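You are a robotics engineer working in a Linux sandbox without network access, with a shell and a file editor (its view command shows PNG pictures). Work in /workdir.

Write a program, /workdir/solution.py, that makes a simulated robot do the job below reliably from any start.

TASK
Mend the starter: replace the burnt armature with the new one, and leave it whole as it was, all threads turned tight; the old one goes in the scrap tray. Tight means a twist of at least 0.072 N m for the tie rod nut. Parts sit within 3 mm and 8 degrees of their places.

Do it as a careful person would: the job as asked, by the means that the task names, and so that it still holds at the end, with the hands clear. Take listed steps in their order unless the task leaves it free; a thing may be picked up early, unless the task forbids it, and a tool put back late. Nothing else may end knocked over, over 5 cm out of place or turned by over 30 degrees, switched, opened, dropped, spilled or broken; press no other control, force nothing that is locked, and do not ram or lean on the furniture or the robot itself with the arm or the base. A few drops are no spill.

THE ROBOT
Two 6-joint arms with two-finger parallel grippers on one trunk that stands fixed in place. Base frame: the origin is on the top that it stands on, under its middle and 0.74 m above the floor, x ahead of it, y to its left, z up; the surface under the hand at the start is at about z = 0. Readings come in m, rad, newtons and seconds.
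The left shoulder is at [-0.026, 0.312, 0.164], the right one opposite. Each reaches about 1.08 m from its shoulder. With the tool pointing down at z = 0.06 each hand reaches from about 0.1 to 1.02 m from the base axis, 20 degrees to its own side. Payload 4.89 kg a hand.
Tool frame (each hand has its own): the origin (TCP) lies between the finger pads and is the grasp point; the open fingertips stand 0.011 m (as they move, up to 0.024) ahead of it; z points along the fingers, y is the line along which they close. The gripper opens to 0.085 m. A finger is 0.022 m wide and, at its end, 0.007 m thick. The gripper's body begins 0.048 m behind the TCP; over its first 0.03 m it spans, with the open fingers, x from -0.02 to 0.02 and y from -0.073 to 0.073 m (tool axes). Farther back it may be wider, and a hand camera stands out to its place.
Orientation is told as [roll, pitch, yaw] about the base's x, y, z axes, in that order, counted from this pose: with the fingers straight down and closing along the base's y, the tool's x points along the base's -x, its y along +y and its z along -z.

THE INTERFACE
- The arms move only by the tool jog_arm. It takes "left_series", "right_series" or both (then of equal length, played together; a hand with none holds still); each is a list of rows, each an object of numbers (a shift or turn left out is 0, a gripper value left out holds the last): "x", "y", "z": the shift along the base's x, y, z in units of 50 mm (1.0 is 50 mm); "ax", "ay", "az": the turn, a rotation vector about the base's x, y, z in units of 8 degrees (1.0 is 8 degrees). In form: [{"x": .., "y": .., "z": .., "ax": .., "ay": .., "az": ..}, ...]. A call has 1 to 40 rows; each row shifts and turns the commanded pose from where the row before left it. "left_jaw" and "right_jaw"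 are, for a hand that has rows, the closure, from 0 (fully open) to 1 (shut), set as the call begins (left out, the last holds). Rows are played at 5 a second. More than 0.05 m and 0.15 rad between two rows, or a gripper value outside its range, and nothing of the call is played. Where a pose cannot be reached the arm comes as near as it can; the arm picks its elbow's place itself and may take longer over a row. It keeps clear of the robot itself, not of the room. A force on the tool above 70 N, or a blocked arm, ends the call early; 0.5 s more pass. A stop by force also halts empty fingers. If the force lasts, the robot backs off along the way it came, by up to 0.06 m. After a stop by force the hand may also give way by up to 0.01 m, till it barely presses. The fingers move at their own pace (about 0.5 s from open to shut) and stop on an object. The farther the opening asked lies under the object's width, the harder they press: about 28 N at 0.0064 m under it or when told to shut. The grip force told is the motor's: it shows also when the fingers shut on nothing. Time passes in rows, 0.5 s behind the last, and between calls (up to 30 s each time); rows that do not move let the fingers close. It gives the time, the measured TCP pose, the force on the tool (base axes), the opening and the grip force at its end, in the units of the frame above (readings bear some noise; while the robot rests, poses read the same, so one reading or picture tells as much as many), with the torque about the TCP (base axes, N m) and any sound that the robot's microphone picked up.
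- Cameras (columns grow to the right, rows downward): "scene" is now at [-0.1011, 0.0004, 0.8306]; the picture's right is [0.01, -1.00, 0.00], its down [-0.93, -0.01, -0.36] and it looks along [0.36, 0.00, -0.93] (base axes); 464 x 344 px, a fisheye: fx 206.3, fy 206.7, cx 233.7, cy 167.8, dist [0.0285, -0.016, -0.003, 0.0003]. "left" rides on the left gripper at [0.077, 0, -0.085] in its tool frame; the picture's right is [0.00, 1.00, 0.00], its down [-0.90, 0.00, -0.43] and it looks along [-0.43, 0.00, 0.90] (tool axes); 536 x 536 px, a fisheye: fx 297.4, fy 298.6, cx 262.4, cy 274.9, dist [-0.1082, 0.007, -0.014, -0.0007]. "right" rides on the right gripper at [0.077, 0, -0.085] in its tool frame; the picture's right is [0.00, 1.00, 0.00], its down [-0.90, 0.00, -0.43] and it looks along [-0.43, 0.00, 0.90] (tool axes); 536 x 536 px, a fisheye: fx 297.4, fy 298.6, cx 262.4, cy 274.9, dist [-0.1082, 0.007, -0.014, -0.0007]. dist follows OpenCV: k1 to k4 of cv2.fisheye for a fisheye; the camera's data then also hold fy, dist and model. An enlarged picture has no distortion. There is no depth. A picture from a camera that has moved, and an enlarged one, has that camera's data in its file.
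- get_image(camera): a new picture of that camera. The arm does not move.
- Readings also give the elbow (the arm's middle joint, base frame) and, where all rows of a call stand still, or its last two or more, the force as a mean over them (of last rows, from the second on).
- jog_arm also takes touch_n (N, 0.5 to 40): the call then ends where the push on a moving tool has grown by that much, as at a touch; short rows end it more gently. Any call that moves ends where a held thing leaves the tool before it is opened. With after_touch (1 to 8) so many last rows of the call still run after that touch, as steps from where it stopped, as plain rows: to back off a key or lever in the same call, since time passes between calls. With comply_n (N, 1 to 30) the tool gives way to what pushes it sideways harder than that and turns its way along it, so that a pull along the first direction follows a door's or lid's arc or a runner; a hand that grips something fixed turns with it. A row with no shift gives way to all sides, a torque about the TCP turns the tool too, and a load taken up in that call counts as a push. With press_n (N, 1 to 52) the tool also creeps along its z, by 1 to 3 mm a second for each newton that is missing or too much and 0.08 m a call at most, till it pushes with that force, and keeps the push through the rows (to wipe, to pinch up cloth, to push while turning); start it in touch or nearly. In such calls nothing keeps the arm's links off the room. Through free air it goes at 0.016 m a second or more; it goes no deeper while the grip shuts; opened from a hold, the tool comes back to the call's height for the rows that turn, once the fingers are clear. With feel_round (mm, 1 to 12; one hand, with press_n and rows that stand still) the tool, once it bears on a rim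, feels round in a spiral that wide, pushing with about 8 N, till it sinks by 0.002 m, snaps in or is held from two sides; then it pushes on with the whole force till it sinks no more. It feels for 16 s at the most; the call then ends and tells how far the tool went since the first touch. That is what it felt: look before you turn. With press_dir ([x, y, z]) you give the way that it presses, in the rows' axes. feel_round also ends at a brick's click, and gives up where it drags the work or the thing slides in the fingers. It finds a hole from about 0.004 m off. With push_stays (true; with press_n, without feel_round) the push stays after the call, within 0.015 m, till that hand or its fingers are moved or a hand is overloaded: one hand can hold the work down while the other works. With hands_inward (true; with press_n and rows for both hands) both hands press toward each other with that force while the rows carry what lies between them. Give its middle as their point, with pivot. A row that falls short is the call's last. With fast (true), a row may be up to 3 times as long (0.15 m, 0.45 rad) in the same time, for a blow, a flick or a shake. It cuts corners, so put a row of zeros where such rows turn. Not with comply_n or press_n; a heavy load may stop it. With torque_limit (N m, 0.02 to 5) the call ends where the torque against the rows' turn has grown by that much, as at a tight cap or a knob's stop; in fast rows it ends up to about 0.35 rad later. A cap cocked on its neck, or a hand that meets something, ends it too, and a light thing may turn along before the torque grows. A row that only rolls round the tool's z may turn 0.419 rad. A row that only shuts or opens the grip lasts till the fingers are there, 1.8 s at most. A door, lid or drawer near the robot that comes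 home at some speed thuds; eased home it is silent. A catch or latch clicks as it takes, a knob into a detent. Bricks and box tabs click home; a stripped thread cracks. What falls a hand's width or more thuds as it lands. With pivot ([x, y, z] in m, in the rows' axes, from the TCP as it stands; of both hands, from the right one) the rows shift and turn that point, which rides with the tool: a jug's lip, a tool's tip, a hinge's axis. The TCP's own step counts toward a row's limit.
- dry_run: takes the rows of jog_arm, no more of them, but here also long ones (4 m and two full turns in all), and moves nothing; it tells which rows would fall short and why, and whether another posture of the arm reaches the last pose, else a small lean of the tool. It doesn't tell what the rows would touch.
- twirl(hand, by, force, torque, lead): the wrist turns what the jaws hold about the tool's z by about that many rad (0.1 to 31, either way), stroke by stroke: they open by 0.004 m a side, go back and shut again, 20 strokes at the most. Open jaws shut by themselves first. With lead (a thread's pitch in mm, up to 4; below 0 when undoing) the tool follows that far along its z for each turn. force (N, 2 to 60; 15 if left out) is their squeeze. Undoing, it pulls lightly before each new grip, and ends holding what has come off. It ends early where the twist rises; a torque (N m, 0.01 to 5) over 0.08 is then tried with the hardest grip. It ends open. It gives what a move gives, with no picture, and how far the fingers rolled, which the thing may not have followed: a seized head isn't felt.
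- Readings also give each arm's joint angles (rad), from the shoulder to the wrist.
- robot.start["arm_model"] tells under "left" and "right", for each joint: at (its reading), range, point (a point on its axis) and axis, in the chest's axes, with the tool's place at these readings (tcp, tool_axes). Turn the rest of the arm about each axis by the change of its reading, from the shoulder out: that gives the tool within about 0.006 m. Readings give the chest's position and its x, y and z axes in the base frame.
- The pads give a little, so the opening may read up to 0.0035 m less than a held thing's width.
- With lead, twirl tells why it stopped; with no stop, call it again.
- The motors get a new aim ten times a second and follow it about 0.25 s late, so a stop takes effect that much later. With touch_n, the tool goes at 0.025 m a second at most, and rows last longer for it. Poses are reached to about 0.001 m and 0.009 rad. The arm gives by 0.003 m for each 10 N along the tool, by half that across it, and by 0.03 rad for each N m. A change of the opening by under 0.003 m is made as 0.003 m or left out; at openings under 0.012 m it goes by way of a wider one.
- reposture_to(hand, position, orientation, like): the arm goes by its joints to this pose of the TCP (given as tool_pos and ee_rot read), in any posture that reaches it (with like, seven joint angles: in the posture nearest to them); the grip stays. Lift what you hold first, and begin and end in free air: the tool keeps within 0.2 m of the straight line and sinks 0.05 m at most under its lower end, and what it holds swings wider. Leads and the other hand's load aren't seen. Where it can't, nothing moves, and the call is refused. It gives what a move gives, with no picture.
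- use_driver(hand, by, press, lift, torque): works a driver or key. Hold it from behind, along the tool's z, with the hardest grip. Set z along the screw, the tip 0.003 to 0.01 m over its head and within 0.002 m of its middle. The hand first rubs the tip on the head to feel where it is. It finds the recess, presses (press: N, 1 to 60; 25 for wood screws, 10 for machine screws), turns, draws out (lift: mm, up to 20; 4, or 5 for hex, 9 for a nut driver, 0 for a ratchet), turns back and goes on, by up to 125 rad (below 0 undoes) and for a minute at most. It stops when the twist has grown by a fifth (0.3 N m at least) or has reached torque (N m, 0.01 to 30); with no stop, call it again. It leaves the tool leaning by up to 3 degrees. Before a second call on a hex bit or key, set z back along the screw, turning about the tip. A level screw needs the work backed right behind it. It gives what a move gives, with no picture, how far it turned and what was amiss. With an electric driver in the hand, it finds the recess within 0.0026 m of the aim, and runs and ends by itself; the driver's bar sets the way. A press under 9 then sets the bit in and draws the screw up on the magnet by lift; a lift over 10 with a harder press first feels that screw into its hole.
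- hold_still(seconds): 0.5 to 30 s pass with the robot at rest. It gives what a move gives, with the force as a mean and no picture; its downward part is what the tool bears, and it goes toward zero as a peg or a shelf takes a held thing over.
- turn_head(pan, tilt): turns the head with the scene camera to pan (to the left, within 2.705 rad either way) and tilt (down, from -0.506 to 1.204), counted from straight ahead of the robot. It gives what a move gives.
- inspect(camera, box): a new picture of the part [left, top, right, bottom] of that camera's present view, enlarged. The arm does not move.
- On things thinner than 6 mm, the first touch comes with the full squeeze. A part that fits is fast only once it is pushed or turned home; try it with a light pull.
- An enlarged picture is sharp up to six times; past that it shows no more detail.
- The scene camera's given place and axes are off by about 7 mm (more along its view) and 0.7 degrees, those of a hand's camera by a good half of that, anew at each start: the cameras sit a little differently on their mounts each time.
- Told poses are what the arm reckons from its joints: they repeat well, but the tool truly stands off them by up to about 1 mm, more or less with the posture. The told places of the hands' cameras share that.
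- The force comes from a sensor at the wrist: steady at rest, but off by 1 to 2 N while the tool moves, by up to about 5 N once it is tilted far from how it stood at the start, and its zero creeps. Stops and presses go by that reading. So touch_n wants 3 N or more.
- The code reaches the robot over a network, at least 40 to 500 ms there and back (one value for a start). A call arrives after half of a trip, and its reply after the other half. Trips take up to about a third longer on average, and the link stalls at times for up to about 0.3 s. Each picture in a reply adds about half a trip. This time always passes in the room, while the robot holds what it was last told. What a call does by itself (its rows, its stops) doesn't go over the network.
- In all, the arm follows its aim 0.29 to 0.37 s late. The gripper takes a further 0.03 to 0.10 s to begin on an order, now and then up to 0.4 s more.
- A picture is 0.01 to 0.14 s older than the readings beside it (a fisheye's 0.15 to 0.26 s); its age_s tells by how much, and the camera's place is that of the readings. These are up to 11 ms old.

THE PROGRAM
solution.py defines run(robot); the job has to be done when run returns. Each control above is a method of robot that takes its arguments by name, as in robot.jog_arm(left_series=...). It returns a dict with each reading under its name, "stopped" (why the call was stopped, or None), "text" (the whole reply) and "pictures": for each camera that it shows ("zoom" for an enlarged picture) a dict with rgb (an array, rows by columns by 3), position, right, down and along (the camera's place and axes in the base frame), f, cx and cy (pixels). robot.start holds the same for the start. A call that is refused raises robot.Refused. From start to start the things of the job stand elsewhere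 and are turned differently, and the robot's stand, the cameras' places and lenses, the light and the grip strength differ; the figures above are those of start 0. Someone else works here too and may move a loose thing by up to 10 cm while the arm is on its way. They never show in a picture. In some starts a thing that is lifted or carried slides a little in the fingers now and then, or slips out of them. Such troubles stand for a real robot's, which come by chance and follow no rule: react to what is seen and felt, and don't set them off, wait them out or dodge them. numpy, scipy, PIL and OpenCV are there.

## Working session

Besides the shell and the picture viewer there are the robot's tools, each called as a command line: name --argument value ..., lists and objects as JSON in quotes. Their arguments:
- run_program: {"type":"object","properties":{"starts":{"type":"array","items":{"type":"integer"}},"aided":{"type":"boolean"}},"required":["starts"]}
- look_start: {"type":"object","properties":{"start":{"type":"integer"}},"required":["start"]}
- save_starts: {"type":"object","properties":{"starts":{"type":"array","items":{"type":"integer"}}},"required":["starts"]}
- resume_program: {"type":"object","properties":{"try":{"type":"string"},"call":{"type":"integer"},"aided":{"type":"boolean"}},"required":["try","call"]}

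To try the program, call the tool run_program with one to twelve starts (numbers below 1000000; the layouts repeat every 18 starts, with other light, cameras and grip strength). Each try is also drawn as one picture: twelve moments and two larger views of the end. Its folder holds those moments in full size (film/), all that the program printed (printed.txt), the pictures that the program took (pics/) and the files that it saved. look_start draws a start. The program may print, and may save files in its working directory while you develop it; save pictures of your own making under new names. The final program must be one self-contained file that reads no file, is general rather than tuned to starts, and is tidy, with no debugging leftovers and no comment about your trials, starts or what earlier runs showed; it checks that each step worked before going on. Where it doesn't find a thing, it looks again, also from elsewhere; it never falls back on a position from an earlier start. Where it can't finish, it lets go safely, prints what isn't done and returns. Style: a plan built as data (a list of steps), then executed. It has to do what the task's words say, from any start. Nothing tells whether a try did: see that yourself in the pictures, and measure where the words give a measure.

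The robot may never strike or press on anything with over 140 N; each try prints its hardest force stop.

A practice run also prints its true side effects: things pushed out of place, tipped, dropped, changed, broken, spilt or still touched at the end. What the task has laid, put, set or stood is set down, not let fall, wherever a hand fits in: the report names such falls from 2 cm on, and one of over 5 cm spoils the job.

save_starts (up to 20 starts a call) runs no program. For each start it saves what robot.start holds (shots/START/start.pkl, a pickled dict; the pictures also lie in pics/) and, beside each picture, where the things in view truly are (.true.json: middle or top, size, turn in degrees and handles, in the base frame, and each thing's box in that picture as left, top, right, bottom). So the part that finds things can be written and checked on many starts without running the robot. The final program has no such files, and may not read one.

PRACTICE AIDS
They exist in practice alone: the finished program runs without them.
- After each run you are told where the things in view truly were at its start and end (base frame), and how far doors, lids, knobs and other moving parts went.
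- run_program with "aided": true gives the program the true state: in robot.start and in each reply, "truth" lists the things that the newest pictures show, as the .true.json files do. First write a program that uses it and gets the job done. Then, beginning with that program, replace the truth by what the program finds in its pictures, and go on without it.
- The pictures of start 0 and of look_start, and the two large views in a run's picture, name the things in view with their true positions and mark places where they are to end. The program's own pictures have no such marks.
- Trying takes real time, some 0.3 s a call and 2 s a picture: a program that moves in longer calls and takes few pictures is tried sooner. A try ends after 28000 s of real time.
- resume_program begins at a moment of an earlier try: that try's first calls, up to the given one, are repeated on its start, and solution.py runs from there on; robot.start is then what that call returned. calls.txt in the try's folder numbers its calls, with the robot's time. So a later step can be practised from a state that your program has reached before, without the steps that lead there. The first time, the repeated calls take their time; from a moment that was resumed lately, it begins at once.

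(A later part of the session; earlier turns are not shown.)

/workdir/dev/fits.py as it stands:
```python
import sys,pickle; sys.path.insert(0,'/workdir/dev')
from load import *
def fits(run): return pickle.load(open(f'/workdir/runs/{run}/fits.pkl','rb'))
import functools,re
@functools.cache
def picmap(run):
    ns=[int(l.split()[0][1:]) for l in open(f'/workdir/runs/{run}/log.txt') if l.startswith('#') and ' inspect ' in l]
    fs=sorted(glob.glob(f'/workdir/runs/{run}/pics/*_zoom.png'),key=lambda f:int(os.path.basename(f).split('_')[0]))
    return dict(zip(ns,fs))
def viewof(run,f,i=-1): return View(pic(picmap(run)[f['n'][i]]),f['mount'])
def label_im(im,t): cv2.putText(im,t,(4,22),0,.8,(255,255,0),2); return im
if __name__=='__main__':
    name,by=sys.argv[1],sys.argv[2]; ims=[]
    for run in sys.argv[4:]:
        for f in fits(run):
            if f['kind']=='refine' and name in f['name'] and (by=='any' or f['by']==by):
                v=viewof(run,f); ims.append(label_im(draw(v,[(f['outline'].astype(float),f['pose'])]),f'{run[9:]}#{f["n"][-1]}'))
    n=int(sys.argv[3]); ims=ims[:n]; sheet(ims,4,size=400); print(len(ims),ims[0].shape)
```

```bash
cd /workdir; ls; wc -l src/*.py; cat build.sh; cat dev/offline.py
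```

```text
build.sh
dev
pics
runs
shots
solution.py
src
src_v16
start0
   91 src/a_geom.py
  198 src/b_shapes.py
  173 src/c_view.py
  152 src/d_arm.py
  294 src/e_job.py
  283 src/f_steps.py
  183 src/g_plan.py
   73 src/z_debug.py
 1447 total
cd /workdir; if [ "$1" = final ]; then cat src/[a-y]_*.py > solution.py; else cat src/*.py > solution.py; fi; python3 -m py_compile solution.py && wc -l solution.py; rm -rf __pycache__
# offline checks of the seeing code on recorded pictures
import sys,time; sys.path.insert(0,'/workdir/dev')
from fits import *
import load as L, mock
from holds import holds,MK
def job(hand):
    j=Job(mock.Mock(0)); j.arm=j.arms[0]; j.leaflets=np.zeros((0,2)); j.arm.reading=dict(j.arm.reading)
    j.arm.reading['left_tool_pos']=hand[:3,3]; j.arm.reading['left_ee_rot']=Rotation.from_matrix(hand[:3,:3]).as_euler('xyz')
    j.arm.reading['left_gripper_force']=20; j.arm.reading['left_grip_width']=.02
    return j
def P(p): return '[%.1f %.1f %.1f y%.1f l%.1f]'%(*1e3*p[:3,3],np.degrees(yaw_of(p)),np.degrees(lean_of(p)))
what=sys.argv[1]
for run in sys.argv[2:]:
    out=[]
    if what=='hold':
        for key in MK:
            for n,v,hand,by in holds(run,key):
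                j=job(hand); p=j.held=MK[key](); j.hold=old=shift(z=-PAD-p.grip); j.arm.picture=lambda *a:v
                j.check_hold(); out.append('.' if j.hold is old else ' %s#%d%s '%(key,n,P(shift(z=PAD)@j.hold@shift(z=p.grip))))
            out.append('|')
    if what in('decoy','seat'):
        steps=[f for f in fits(run) if f['kind']=='refine' and f['name']=='starter' and f['by']=='find']
        Ls={len(job(np.eye(4)).starter_outline()):'cover'}
        j=job(np.eye(4)); j.parts['end cover'].place='loose'; Ls[len(j.starter_outline())]='ring'; j.parts['brush plate'].place='loose'; Ls[len(j.starter_outline())]='case'
        cnt={}
        for f in steps:
            top=Ls.get(len(f['outline']),'cover' if len(f['outline'])>1000 and False else None)
            if top is None:
                zs=f['outline'][:,2]; top='cover' if np.any(abs(zs-.132)<1e-4) else 'ring' if np.any(abs(zs-.105)<1e-4) else 'case'
            cnt[top]=cnt.get(top,0)+1
            if cnt[top]>(3 if top=='case' else 2): continue
            v=viewof(run,f); j=job(f['hand']); j.starter.pose=f['pose']
            if what=='seat':
                if top=='case': continue
                p=j.parts['end cover' if top=='cover' else 'brush plate']; seat=f['pose']@p.seat
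                q,s=j.match(v,p,seat,.006,turn=QUARTER/2); out.append(' %s %.2f d%.1f y%.1f;'%(top,s,1e3*apart(q,seat),np.degrees(wrap(yaw_of(q)-yaw_of(seat)))))
            else:
                for name in {'case':('brush plate','new armature'),'ring':('end cover',),'cover':('first nut',)}[top]:
                    p=j.parts[name]; p.place='loose'
                    q,s=j.identify(v,p,[(apply(f['pose'],UP*z),.05) for z in p.perches],np.clip(p.reach/12,.001,.003))
                    p.pose=q; q,_=j.identify(v,p,[(np.r_[p.middle[:2],p.level+z],.008) for z in (0,.006,.012)],.0012); q,s2=j.match(v,p,q,.008,turn=min(.05+.004/p.radius,.55))
                    out.append(' %s:%.2f/%.2f d%.0f l%.0f'%(name[:5],s,s2,1e3*apart(q,f['pose']),np.degrees(lean_of(q))))
    if what in('hunt','close'):
        LOG=open(f'/workdir/runs/{run}/log.txt').read(); done=set()
        for f in fits(run):
            if not(f['kind']=='search' and f['by']=='hunt' if what=='hunt' else f['kind']=='refine' and f['by']=='find') or f['name'] in('scrap tray','starter'): continue
            n=f['n'][0]; v=viewof(run,f)
            if v.picture['f']<200 or n in done: continue
            done.add(n); j=job(np.eye(4)); p=j.parts[f['name']]
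            j.arm.reading['left_ee_rot']=[0,0,np.arctan2(v.told[0,0],-v.told[1,0])]
            upto=LOG[:LOG.index(f'#{n+1} t')] if f'#{n+1} t' in LOG else LOG
            def true(name):
                m=re.findall(name+r' \[([-\d.]+), ([-\d.]+)\] y([-\d.]+) l(\d+)',upto); return m and np.array(m[-1],float)
            t=true('tie rod nut' if 'nut' in p.name else p.name)
            if not len(t): continue
            if 'nut' in p.name and what=='close': t[:2]=f['pose'][:2,3]
            for o in j.parts.values():
                if o is not p and not o.threaded and len(true(o.name)): o.pose=frame(true(o.name)[:2]); o.place='loose'
            c=t[:2]+(.02,.03); t0=time.time()
            if what=='hunt': p.pose,s=j.identify(v,p,[(np.r_[q,0],.07) for q in (c,*(c+.115*around(6)))],np.clip(p.reach/20,.001,.003))
            else: p.pose,s=j.identify(v,p,[(np.r_[t[:2],z],.008) for z in (.003,.01)],.001)
            d=1e3*norm(p.middle[:2]-t[:2]); ok=d<6 and abs(np.degrees(lean_of(p.pose))-t[3])<30
            out.append(' %s %.2f%s'%(p.name[:3],s,'' if ok else '[#%d d%.0f l%.0f/%.0f]'%(n,d,np.degrees(lean_of(p.pose)),t[3]))+(' %.0fs'%(time.time()-t0) if what=='hunt' else '' if abs(p.level)<.004 else '^%.0f'%(1e3*p.level)))
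    print(run[4:],''.join(out),flush=True)
```

```bash
cd /workdir; cat src/a_geom.py src/b_shapes.py src/c_view.py
```

```text
"""Mend the starter: swap its burnt armature for the new one and close it up tight.

Frames are 4x4 matrices. A part's frame has its origin under its middle and z up its axis, and the
jaws close along its y. A hand's frame sits at the TCP, with z up while the fingers point down.
Lengths are in metres. The job itself is PLAN, at the end of the file.
"""
from contextlib import suppress
from dataclasses import dataclass, field, replace
from itertools import cycle, product

import cv2
import numpy as np
from numpy.linalg import inv, norm
from scipy.ndimage import binary_dilation, distance_transform_edt, label, map_coordinates
from scipy.spatial.transform import Rotation

UP = np.array([0.0, 0.0, 1.0])
QUARTER, HALF, FULL = np.pi / 2, np.pi, 2 * np.pi
PAD = 0.0185        # from the TCP down to where the pads take things
TIPS = 0.024        # from the TCP down to the fingertips


class Trouble(Exception):
    """Something did not work out; the step is tried again from what is seen then."""


class Cramped(Trouble):
    """The working arm has no room for a move; the other one may have."""


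# ---------------------------------------------------------------- frames

def frame(place=(), yaw=0.0, pitch=0.0, roll=0.0):
    pose = np.eye(4)
    pose[:3, :3] = Rotation.from_euler('xyz', [roll, pitch, yaw]).as_matrix()
    pose[:len(place), 3] = place
    return pose


def shift(x=0.0, y=0.0, z=0.0):
    pose = np.eye(4)
    pose[:3, 3] = x, y, z
    return pose


def nudge(six):
    """The frame for a shift and a rotation vector."""
    pose = shift(*six[:3])
    pose[:3, :3] = Rotation.from_rotvec(six[3:]).as_matrix()
    return pose


def apply(pose, points):
    return np.asarray(points, float) @ pose[:3, :3].T + pose[:3, 3]


def yaw_of(pose):
    return np.arctan2(-pose[0, 1], pose[1, 1])


def pitch_of(pose):
    return np.arctan2(pose[0, 2], pose[2, 2])


def lean_of(pose):
    return np.arccos(np.clip(pose[2, 2], -1, 1))


def wrap(angle, period=FULL):
    return (angle + period / 2) % period - period / 2


def apart(a, b):
    """The level distance between two frames."""
    return norm(a[:2, 3] - b[:2, 3])


def between(some, others):
    """The least gap between two sets of balls (x, y, z, radius)."""
    return np.min(norm(some[:, None, :3] - others[:, :3], axis=-1) - some[:, 3:] - others[:, 3])


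def spread(reach, step):
    """Evenly spaced values from -reach to reach, with 0 among them."""
    return np.arange(-round(reach / step), round(reach / step) + 1) * step


def around(count):
    """That many points on the unit circle."""
    angle = np.arange(count) * FULL / count
    return np.c_[np.cos(angle), np.sin(angle)]


# ---------------------------------------------------------------- what the things look like
# An outline is a table of edge points: each row holds a point, its tangent and the way it faces.

SPACING = 0.001
LEANS = np.radians([0, 10, -10, 20, -20, 30, -30])


def rim(circles, z, side=0, top=0):
    """The level, convex edge round some circles (x, y, radius) at height z.

    With `side` 1 it shows only where it faces the camera, with -1 only where it faces away;
    `top` lets it show from above as well or, if it is negative, from below.
    """
    cloud = np.vstack([(x, y) + radius * around(96) for x, y, radius in circles])
    hull = cv2.convexHull((cloud * 1000).astype(np.float32))[:, 0].astype(float) / 1000
    legs = np.roll(hull, -1, 0) - hull
    length = norm(legs, axis=1)
    ends = np.cumsum(length)
    count = round(ends[-1] / SPACING)
    run = (np.arange(count) + 0.5) * ends[-1] / count
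    leg = np.searchsorted(ends, run)
    along = legs[leg] / length[leg, None]
    points = hull[leg] + along * (run - ends[leg] + length[leg])[:, None]
    ones = np.ones(count)
    return np.c_[points, z * ones, along, 0 * ones, side * along[:, 1], -side * along[:, 0], top * ones]


def circle(radius, z, x=0.0, **showing):
    return rim([(x, 0, radius)], z, **showing)


def box(length, width, z, radius=0.0, **showing):
    corners = product((length / 2 - radius, radius - length / 2), (width / 2 - radius, radius - width / 2), [radius])
    return rim(corners, z, **showing)


def flanks(radius, low, high, hidden=0.0):
    """The two sides of an upright cylinder, seen from along x; `hidden` hides them from above."""
    return np.array([(0, y, z, 0, 0, 1, x, 0, -hidden)
                     for x in (1, -1) for y in (radius, -radius) for z in np.arange(low, high, SPACING)])


def moved(outline, pose):
    turn = pose[:3, :3].T
    return np.c_[apply(pose, outline[:, :3]), outline[:, 3:6] @ turn, outline[:, 6:] @ turn]


ROD, ROD_TOP, COVER_TOP = 0.039, 0.141, 0.128
ROD_END = circle(0.003, ROD_TOP)
BASE_PLATE = box(0.1284, 0.1044, 0.010, 0.008)
CASE_RIM = np.vstack([circle(0.028, 0.0975), circle(0.0255, 0.0975)])


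@dataclass(eq=False)
class Thing:
    """Something on the bench, and what is known of where it is."""
    name: str
    outline: np.ndarray
    radius: float
    height: float
    period: float               # the turn that brings it onto itself; 0 if it is round
    colour: str = None          # by which it can be picked out from afar
    tilts: tuple = ()           # the pitches, other than upright, at which it can come to rest
    perches: tuple = ()         # the heights at which it can come to rest on the starter
    lost: bool = False          # whether its pose is only a guess
    pose: np.ndarray = field(default_factory=lambda: np.eye(4))

    @property
    def middle(self):
        return apply(self.pose, UP * self.height / 2)

    @property
    def points(self):
        return apply(self.pose, self.outline[:, :3])

    @property
    def reach(self):
        return np.hypot(self.radius, self.height / 2)

    @property
    def tilt(self):
        """Its pitch to the nearest quarter turn; 0 if it is upright."""
        return QUARTER * round(pitch_of(frame(yaw=-yaw_of(self.pose)) @ self.pose) / QUARTER)

    @property
    def lying(self):
        return abs(self.tilt) == QUARTER

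    @property
    def level(self):
        """The height of what it rests on."""
        return self.middle[2] - (self.radius if self.lying else self.height / 2)

    def resting(self, place, yaw, tilt=0.0):
        """Its pose when it rests at that pitch with its middle over that place."""
        rise = self.radius if abs(tilt) == QUARTER else self.height / 2
        return frame(place, yaw) @ frame(UP * rise, pitch=tilt) @ shift(z=-self.height / 2)


@dataclass(eq=False)
class Part(Thing):
    """A part of the starter."""
    seat: np.ndarray = None     # its place in the starter's frame
    entry: float = 0.0          # the height of its foot a little before it meets its guides
    rise: float = 0.0           # how far over the seat it comes to rest by itself
    grip: float = 0.0           # the height on it where the pads take it; if it has fallen, they take its middle
    width: float = 0.0          # what the jaws read there
    girth: float = 0.0          # what they read when it lies on its side
    play: float = 0.0           # how much wider the jaws are on their way round it
    weight: float = 0.0         # in newtons
    threaded: bool = False
    place: str = 'starter'      # 'starter', 'loose', 'hand' or 'tray'
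    snags: tuple = ()           # the yaws at which the fingers could not get round it

    @property
    def span(self):
        return self.girth if self.lying else self.width

    @property
    def hang(self):
        """How far it may reach under the TCP when it is held."""
        return PAD + (self.reach if self.tilt else self.grip)

    @property
    def turns(self):
        """The yaws, counted from its own, at which the jaws can close on it."""
        two_ways = self.lying or (self.place == 'starter' and not self.threaded)
        return np.arange(0, FULL - 0.01, HALF if two_ways else self.period or FULL / 8)

    def hand(self, turn, lean, z=None):
        """The hand's pose with the pads at the part, or at height z over it, and the fingertips off the ground."""
        pads = self.middle if self.tilt else apply(self.pose, UP * self.grip)
        lowest = self.level + (TIPS - PAD + 0.001) * np.cos(lean) + 0.011 * abs(np.sin(lean))
        return frame((*pads[:2], max(z or pads[2], lowest)), yaw_of(self.pose) + turn, lean) @ shift(z=PAD)

    def grips(self):
        """The ways to take it; at a nut on its rod, with room to turn."""
        seated = self.place == 'starter'
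        sweep = (0, 0.5, -0.5, 1, -1) if seated and self.threaded else [0]
        return [[self.hand(turn + swept, lean) for swept in sweep]
                for turn, lean in product(self.turns, [0] if seated else LEANS)]

    def turnings(self):
        """The ways to take it where it has fallen, lift it, pitch it toward upright and set it down again.

        A flat part that is upside down is set on its edge beyond the balance, to tip over from there.
        """
        swing = QUARTER if self.lying or self.threaded else np.radians(110)
        high, low = self.level + self.reach + 0.03, self.level + (self.height / 2 if self.lying else self.radius)
        ways = []
        for turn, lean in product(self.turns, np.radians([65, 55, 45, 35, -25, -35, -45])):
            end = lean - np.sign(lean) * swing
            if abs(end) < 1.2 and (not self.lying or lean * self.tilt * np.cos(turn) > 0):
                ways.append([self.hand(turn, *stop) for stop in ((lean,), (lean, high), (end, high), (end, low))])
        return ways


def nut(name, x):
    corners = [(*corner, 0) for corner in 0.012 / np.sqrt(3) * around(6)]
    outline = np.vstack([rim(corners, 0.012, side=1, top=5), circle(0.0038, 0.012, top=1),
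                         circle(0.0074, 0.0012, side=1, top=0.1), flanks(0.0066, 0.002, 0.012, hidden=5),
                         circle(0.0074, 0, side=1, top=-5), circle(0.0038, 0, top=-1)])
    return Part(name, outline, 0.008, 0.012, FULL / 6, tilts=(QUARTER, HALF), perches=(COVER_TOP,),
                seat=shift(x, 0, COVER_TOP), entry=0.145, rise=0.0065, grip=0.008, width=0.012, girth=0.014,
                play=0.01, threaded=True)


def end_cover():
    plate = [(0, 0, 0.0287), (ROD, 0, 0.0092), (-ROD, 0, 0.0092)]
    outline = np.vstack([rim(plate, 0.0222, side=-1, top=0.05), rim(plate, 0.0145, side=1, top=-0.05),
                         circle(0.0111, 0.027, top=1), *(circle(0.0038, 0.023, x, top=1) for x in (ROD, -ROD)),
                         *(circle(radius, 0, top=-1) for radius in (0.029, 0.0248)), circle(0.0042, 0.015, top=-1)])
    return Part('end cover', outline, 0.049, 0.027, HALF, tilts=(HALF,), perches=(0.105, 0.115, 0.126),
                seat=shift(z=0.105), entry=0.134, grip=0.010, width=0.058, play=0.027, weight=1.0)


def brush_plate():
    brushes = [moved(box(0.008, 0.008, 0.012, top=1), frame(yaw=(k + 0.5) * QUARTER) @ shift(0.019)) for k in range(4)]
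    outline = np.vstack([circle(0.0282, 0.012, top=1), circle(0.0242, 0.012, top=1), *brushes,
                         circle(0.0282, 0, top=-1), circle(0.0135, 0, top=-1)])
    return Part('brush plate', outline, 0.028, 0.012, QUARTER, tilts=(HALF,), perches=(0.093, 0.102, 0.11),
                seat=shift(z=0.093), entry=0.118, grip=0.0065, width=0.056, play=0.02, weight=1.0)


def armature(name, **known):
    outline = np.vstack([circle(0.0032, 0.108, top=1), circle(0.0108, 0.097, side=1, top=2),
                         circle(0.0196, 0.0665, side=1, top=0.3), circle(0.0196, 0.032, side=1, top=-0.1),
                         flanks(0.0111, 0.078, 0.097), flanks(0.0204, 0.033, 0.066),
                         flanks(0.005, 0.001, 0.022, hidden=1.5), flanks(0.004, 0.098, 0.107, hidden=1.5)])
    return Part(name, outline, 0.02, 0.108, 0, tilts=(QUARTER,), perches=(0.013, 0.022), seat=shift(z=0.013),
                entry=0.072, grip=0.092, width=0.022, girth=0.04, play=0.018, weight=5.4, **known)


def scrap_tray():
    outline = np.vstack([box(0.16, 0.13, 0.04, 0.014), box(0.152, 0.122, 0.04, 0.01)])
    return Thing('scrap tray', outline, 0.1, 0.04, HALF, 'red', lost=True)


# ---------------------------------------------------------------- pictures

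# Bounds on how much redder, yellower and brighter than the bench's wood a colour is, on a log scale.
COLOURS = {'wood': ((-0.07, -0.14, -9), (0.08, 0.2, 9)),
           'blue': ((-9, -9, -9), (-0.3, -0.55, 9)),
           'red': ((0.55, -0.8, -9), (9, -0.1, 9)),
           'copper': ((0.2, 0, -9), (1, 1.5, 9)),
           'pale': ((-0.3, -0.6, 0), (-0.09, -0.2, 9))}
WOOD = np.array([0.18, 0.36, 4.9])
CELL = 0.004
GROUND = np.stack(np.meshgrid(np.arange(0, 0.75, CELL), np.arange(-0.85, 0.25, CELL), indexing='ij'), -1)


class View:
    """One picture with its camera; `mount` corrects the camera's told place."""

    def __init__(self, picture, mount=np.zeros(6)):
        self.picture, self.mount = picture, mount
        self.rgb = np.asarray(picture['rgb'], np.float32)
        self.told = shift(*picture['position'])
        self.told[:3, :3] = np.transpose([picture[axis] for axis in ('right', 'down', 'along')])

    @property
    def camera(self):
        return self.told @ nudge(self.mount)

    def project(self, points):
        camera, lens = self.camera, self.picture
        x, y, z = np.moveaxis((points - camera[:3, 3]) @ camera[:3, :3], -1, 0)
        if lens.get('model') == 'fisheye':
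            radius = np.hypot(x, y) + 1e-12
            angle = np.minimum(np.arctan2(radius, z), 1.25)
            scale = angle * np.polyval([*lens['dist'][::-1], 1], angle ** 2) / radius
        else:
            scale = 1 / np.maximum(z, 1e-3)
        return np.stack([lens['cx'] + lens['f'] * scale * x, lens['cy'] + lens.get('fy', lens['f']) * scale * y], -1)

    def pixel(self, point):
        """The size of one pixel at that point."""
        return abs((point - self.camera[:3, 3]) @ self.camera[:3, 2]) / self.picture['f']

    def frame_round(self, points):
        """The square [left, top, right, bottom] of this picture that holds the points."""
        at, size = self.project(points), np.array(self.rgb.shape[1::-1]) - 1
        side = np.clip(np.ptp(at, axis=0).max(), size.min() / 6, size.min())
        corner = np.clip((at.min(0) + at.max(0) - side) / 2, 0, size - side)
        return [int(v) for v in (*corner, *(corner.astype(int) + int(side)))]

    def ground(self, colour, z=0.0):
        """Which cells of GROUND, raised to height z, show that colour."""
        red, green, blue = np.moveaxis(np.log(cv2.blur(self.rgb, (3, 3)) + 8), -1, 0)
        tint = np.dstack([red - green, green - blue, green])
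        woody = np.all(abs(tint - WOOD) < (0.1, 0.18, 9), -1)
        tint -= np.median(tint[woody], 0) if woody.any() else WOOD
        low, high = COLOURS[colour]
        mask = np.all((tint > low) & (tint < high), -1).astype(np.uint8)
        at = self.project(np.dstack([GROUND, np.full(GROUND.shape[:2], z)])).astype(np.float32)
        return cv2.remap(mask, at, None, cv2.INTER_NEAREST) > 0

    def patch(self, colour, z, allowed):
        """The middle of the largest patch of that colour in the allowed cells that stands on wood, or None."""
        mask, wood = self.ground(colour, z) & allowed, self.ground('wood', z)
        if colour != 'red':
            mask &= ~binary_dilation(self.ground('red', z), iterations=3)
        patches, count = label(mask)
        best, middle = 3.0, None
        for cells in (patches == k for k in range(1, count + 1)):
            if cells.sum() > best:
                worth = cells.sum() * wood[binary_dilation(cells, iterations=8) & ~cells].mean()
                if worth > best:
                    best, middle = worth, (GROUND[cells].min(0) + GROUND[cells].max(0)) / 2
        return middle

    def edges(self, outline, pose):
        """Which of the outline's points show, where they lie in the picture, and their normals."""
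        outline = moved(outline, pose)
        points, sight = outline[:, :3], self.camera[:3, 3] - outline[:, :3]
        at = self.project(points)
        shown = np.sum(outline[:, 6:] * sight, 1) >= 0
        shown &= abs(np.sum(outline[:, 3:6] * sight, 1)) < 0.94 * norm(sight, axis=1)
        shown &= np.all((at > 4) & (at < np.array(self.rgb.shape[1::-1]) - 5), 1)
        tangent = self.project(points + 1e-4 * outline[:, 3:6]) - at
        return shown, at, tangent[:, ::-1] * [1, -1] / (norm(tangent, axis=1)[:, None] + 1e-12)

    def edge_field(self, blur):
        """Per pixel, the doubled angle of the edge there, as a vector of length 0 to 1."""
        image = cv2.GaussianBlur(np.log(self.rgb + 25), (0, 0), blur)
        gx, gy = (cv2.Sobel(image, -1, *axes) * blur / 8 for axes in ((1, 0), (0, 1)))
        strength = np.sum(gx ** 2 + gy ** 2, -1) + 0.05 ** 2
        return np.dstack([np.sum(gx ** 2 - gy ** 2, -1), np.sum(2 * gx * gy, -1)]) / strength[..., None]

    def nearest_edges(self, at, normal, reach):
        """How far along each normal the clearest edge lies, and how clear it is (0 to 1)."""
        steps = spread(reach + 1.5, 0.5)
        line = at[:, None] + steps[:, None] * normal[:, None]
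        image = cv2.GaussianBlur(self.rgb, (0, 0), 0.9)
        colour = np.dstack([map_coordinates(image[..., c], [line[..., 1], line[..., 0]], order=1, mode='nearest')
                            for c in range(3)])
        slope = norm(colour[:, 4:] - colour[:, :-4], axis=-1) / (colour.mean((1, 2))[:, None] + 25)
        left, middle, right = slope[:, :-2], slope[:, 1:-1], slope[:, 2:]
        where = steps[3:-3] + 0.25 * (right - left) / np.maximum(2 * middle - left - right, 1e-9)
        clear = np.where((middle > left) & (middle >= right), middle ** 2 / (middle ** 2 + 0.15 ** 2), 0)
        best = np.arange(len(at)), np.argmax(clear * np.exp(-(steps[3:-3] / reach) ** 2), 1)
        return np.where(clear[best] > 0, where[best], 0), clear[best]


def largest(mask):
    """The largest patch of a mask."""
    patches, _ = label(mask)
    return mask & (patches == np.argmax(np.bincount(patches[mask], minlength=1)))


def search(view, outline, poses, radius, step, allowed=None):
    """Slide the outline level from each of the poses, by the `allowed` slides; the best pose and its score (0 to 1)."""
    field = view.edge_field(max(1.0, 0.6 * step / view.pixel(apply(poses[0], outline[:, :3]).mean(0))))
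    line = spread(radius, step)
    grid = np.array([(x, y, 0) for x, y in product(line, line) if np.hypot(x, y) <= radius + step / 2])
    if allowed:
        grid = grid[allowed(grid[:, :2])]
    outline = outline[::max(1, round(step / SPACING))]
    best, best_score = poses[0], 0.0
    for pose in poses:
        shown, _, normal = view.edges(outline, pose)
        if shown.sum() < 8 or not len(grid):
            continue
        nx, ny = normal[shown].T
        doubled = np.c_[nx ** 2 - ny ** 2, 2 * nx * ny]
        points = apply(pose, outline[shown, :3])
        for slides in np.array_split(grid, 1 + len(grid) // 2000):
            at = view.project(points + slides[:, None]).astype(np.float32)
            scores = np.mean(np.sum(cv2.remap(field, at, None, cv2.INTER_LINEAR) * doubled, -1), -1)
            if scores.max() > best_score:
                best, best_score = shift(*slides[scores.argmax()]) @ pose, float(scores.max())
    return best, best_score


def refine(views, outline, pose, give, mount_give=(0,) * 6, reaches=(4, 3, 2, 1.5, 1.5)):
    """Pull the outline onto the edges in the views, by robust least squares.

    `give` and `mount_give` say how far the pose and the views' mount may be off, axis by axis.
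    """
    give = np.r_[give, mount_give]
    free, mount = np.flatnonzero(give), views[0].mount
    unit = np.eye(len(free))

    def placed(change):
        full = np.zeros(12)
        full[free] = change * give[free]
        for each in views:
            each.mount = mount + full[6:]
        return pose @ nudge(full[:6])

    change = np.zeros(len(free))
    for reach in reaches:
        rows = []
        for view in views:
            shown, at, normal = view.edges(outline, placed(change))
            at, normal, points = at[shown], normal[shown], outline[shown, :3]
            if shown.any():
                found = view.nearest_edges(at, normal, reach)
                moves = [view.project(apply(placed(change + 1e-3 * axis), points)) - at for axis in unit]
                rows.append((1e3 * np.sum(moves * normal[None], -1).T, *found))
        if not rows:
            break
        slope, gap, clear = map(np.concatenate, zip(*rows))
        step = np.zeros(len(free))
        for _ in range(6):
            weight = clear / (1 + ((gap - slope @ step) / (0.35 * reach)) ** 2) ** 2 / 4
            step = np.linalg.solve(slope.T * weight @ slope + unit, slope.T * weight @ gap - change)
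        change = change + step
    return placed(change)
```

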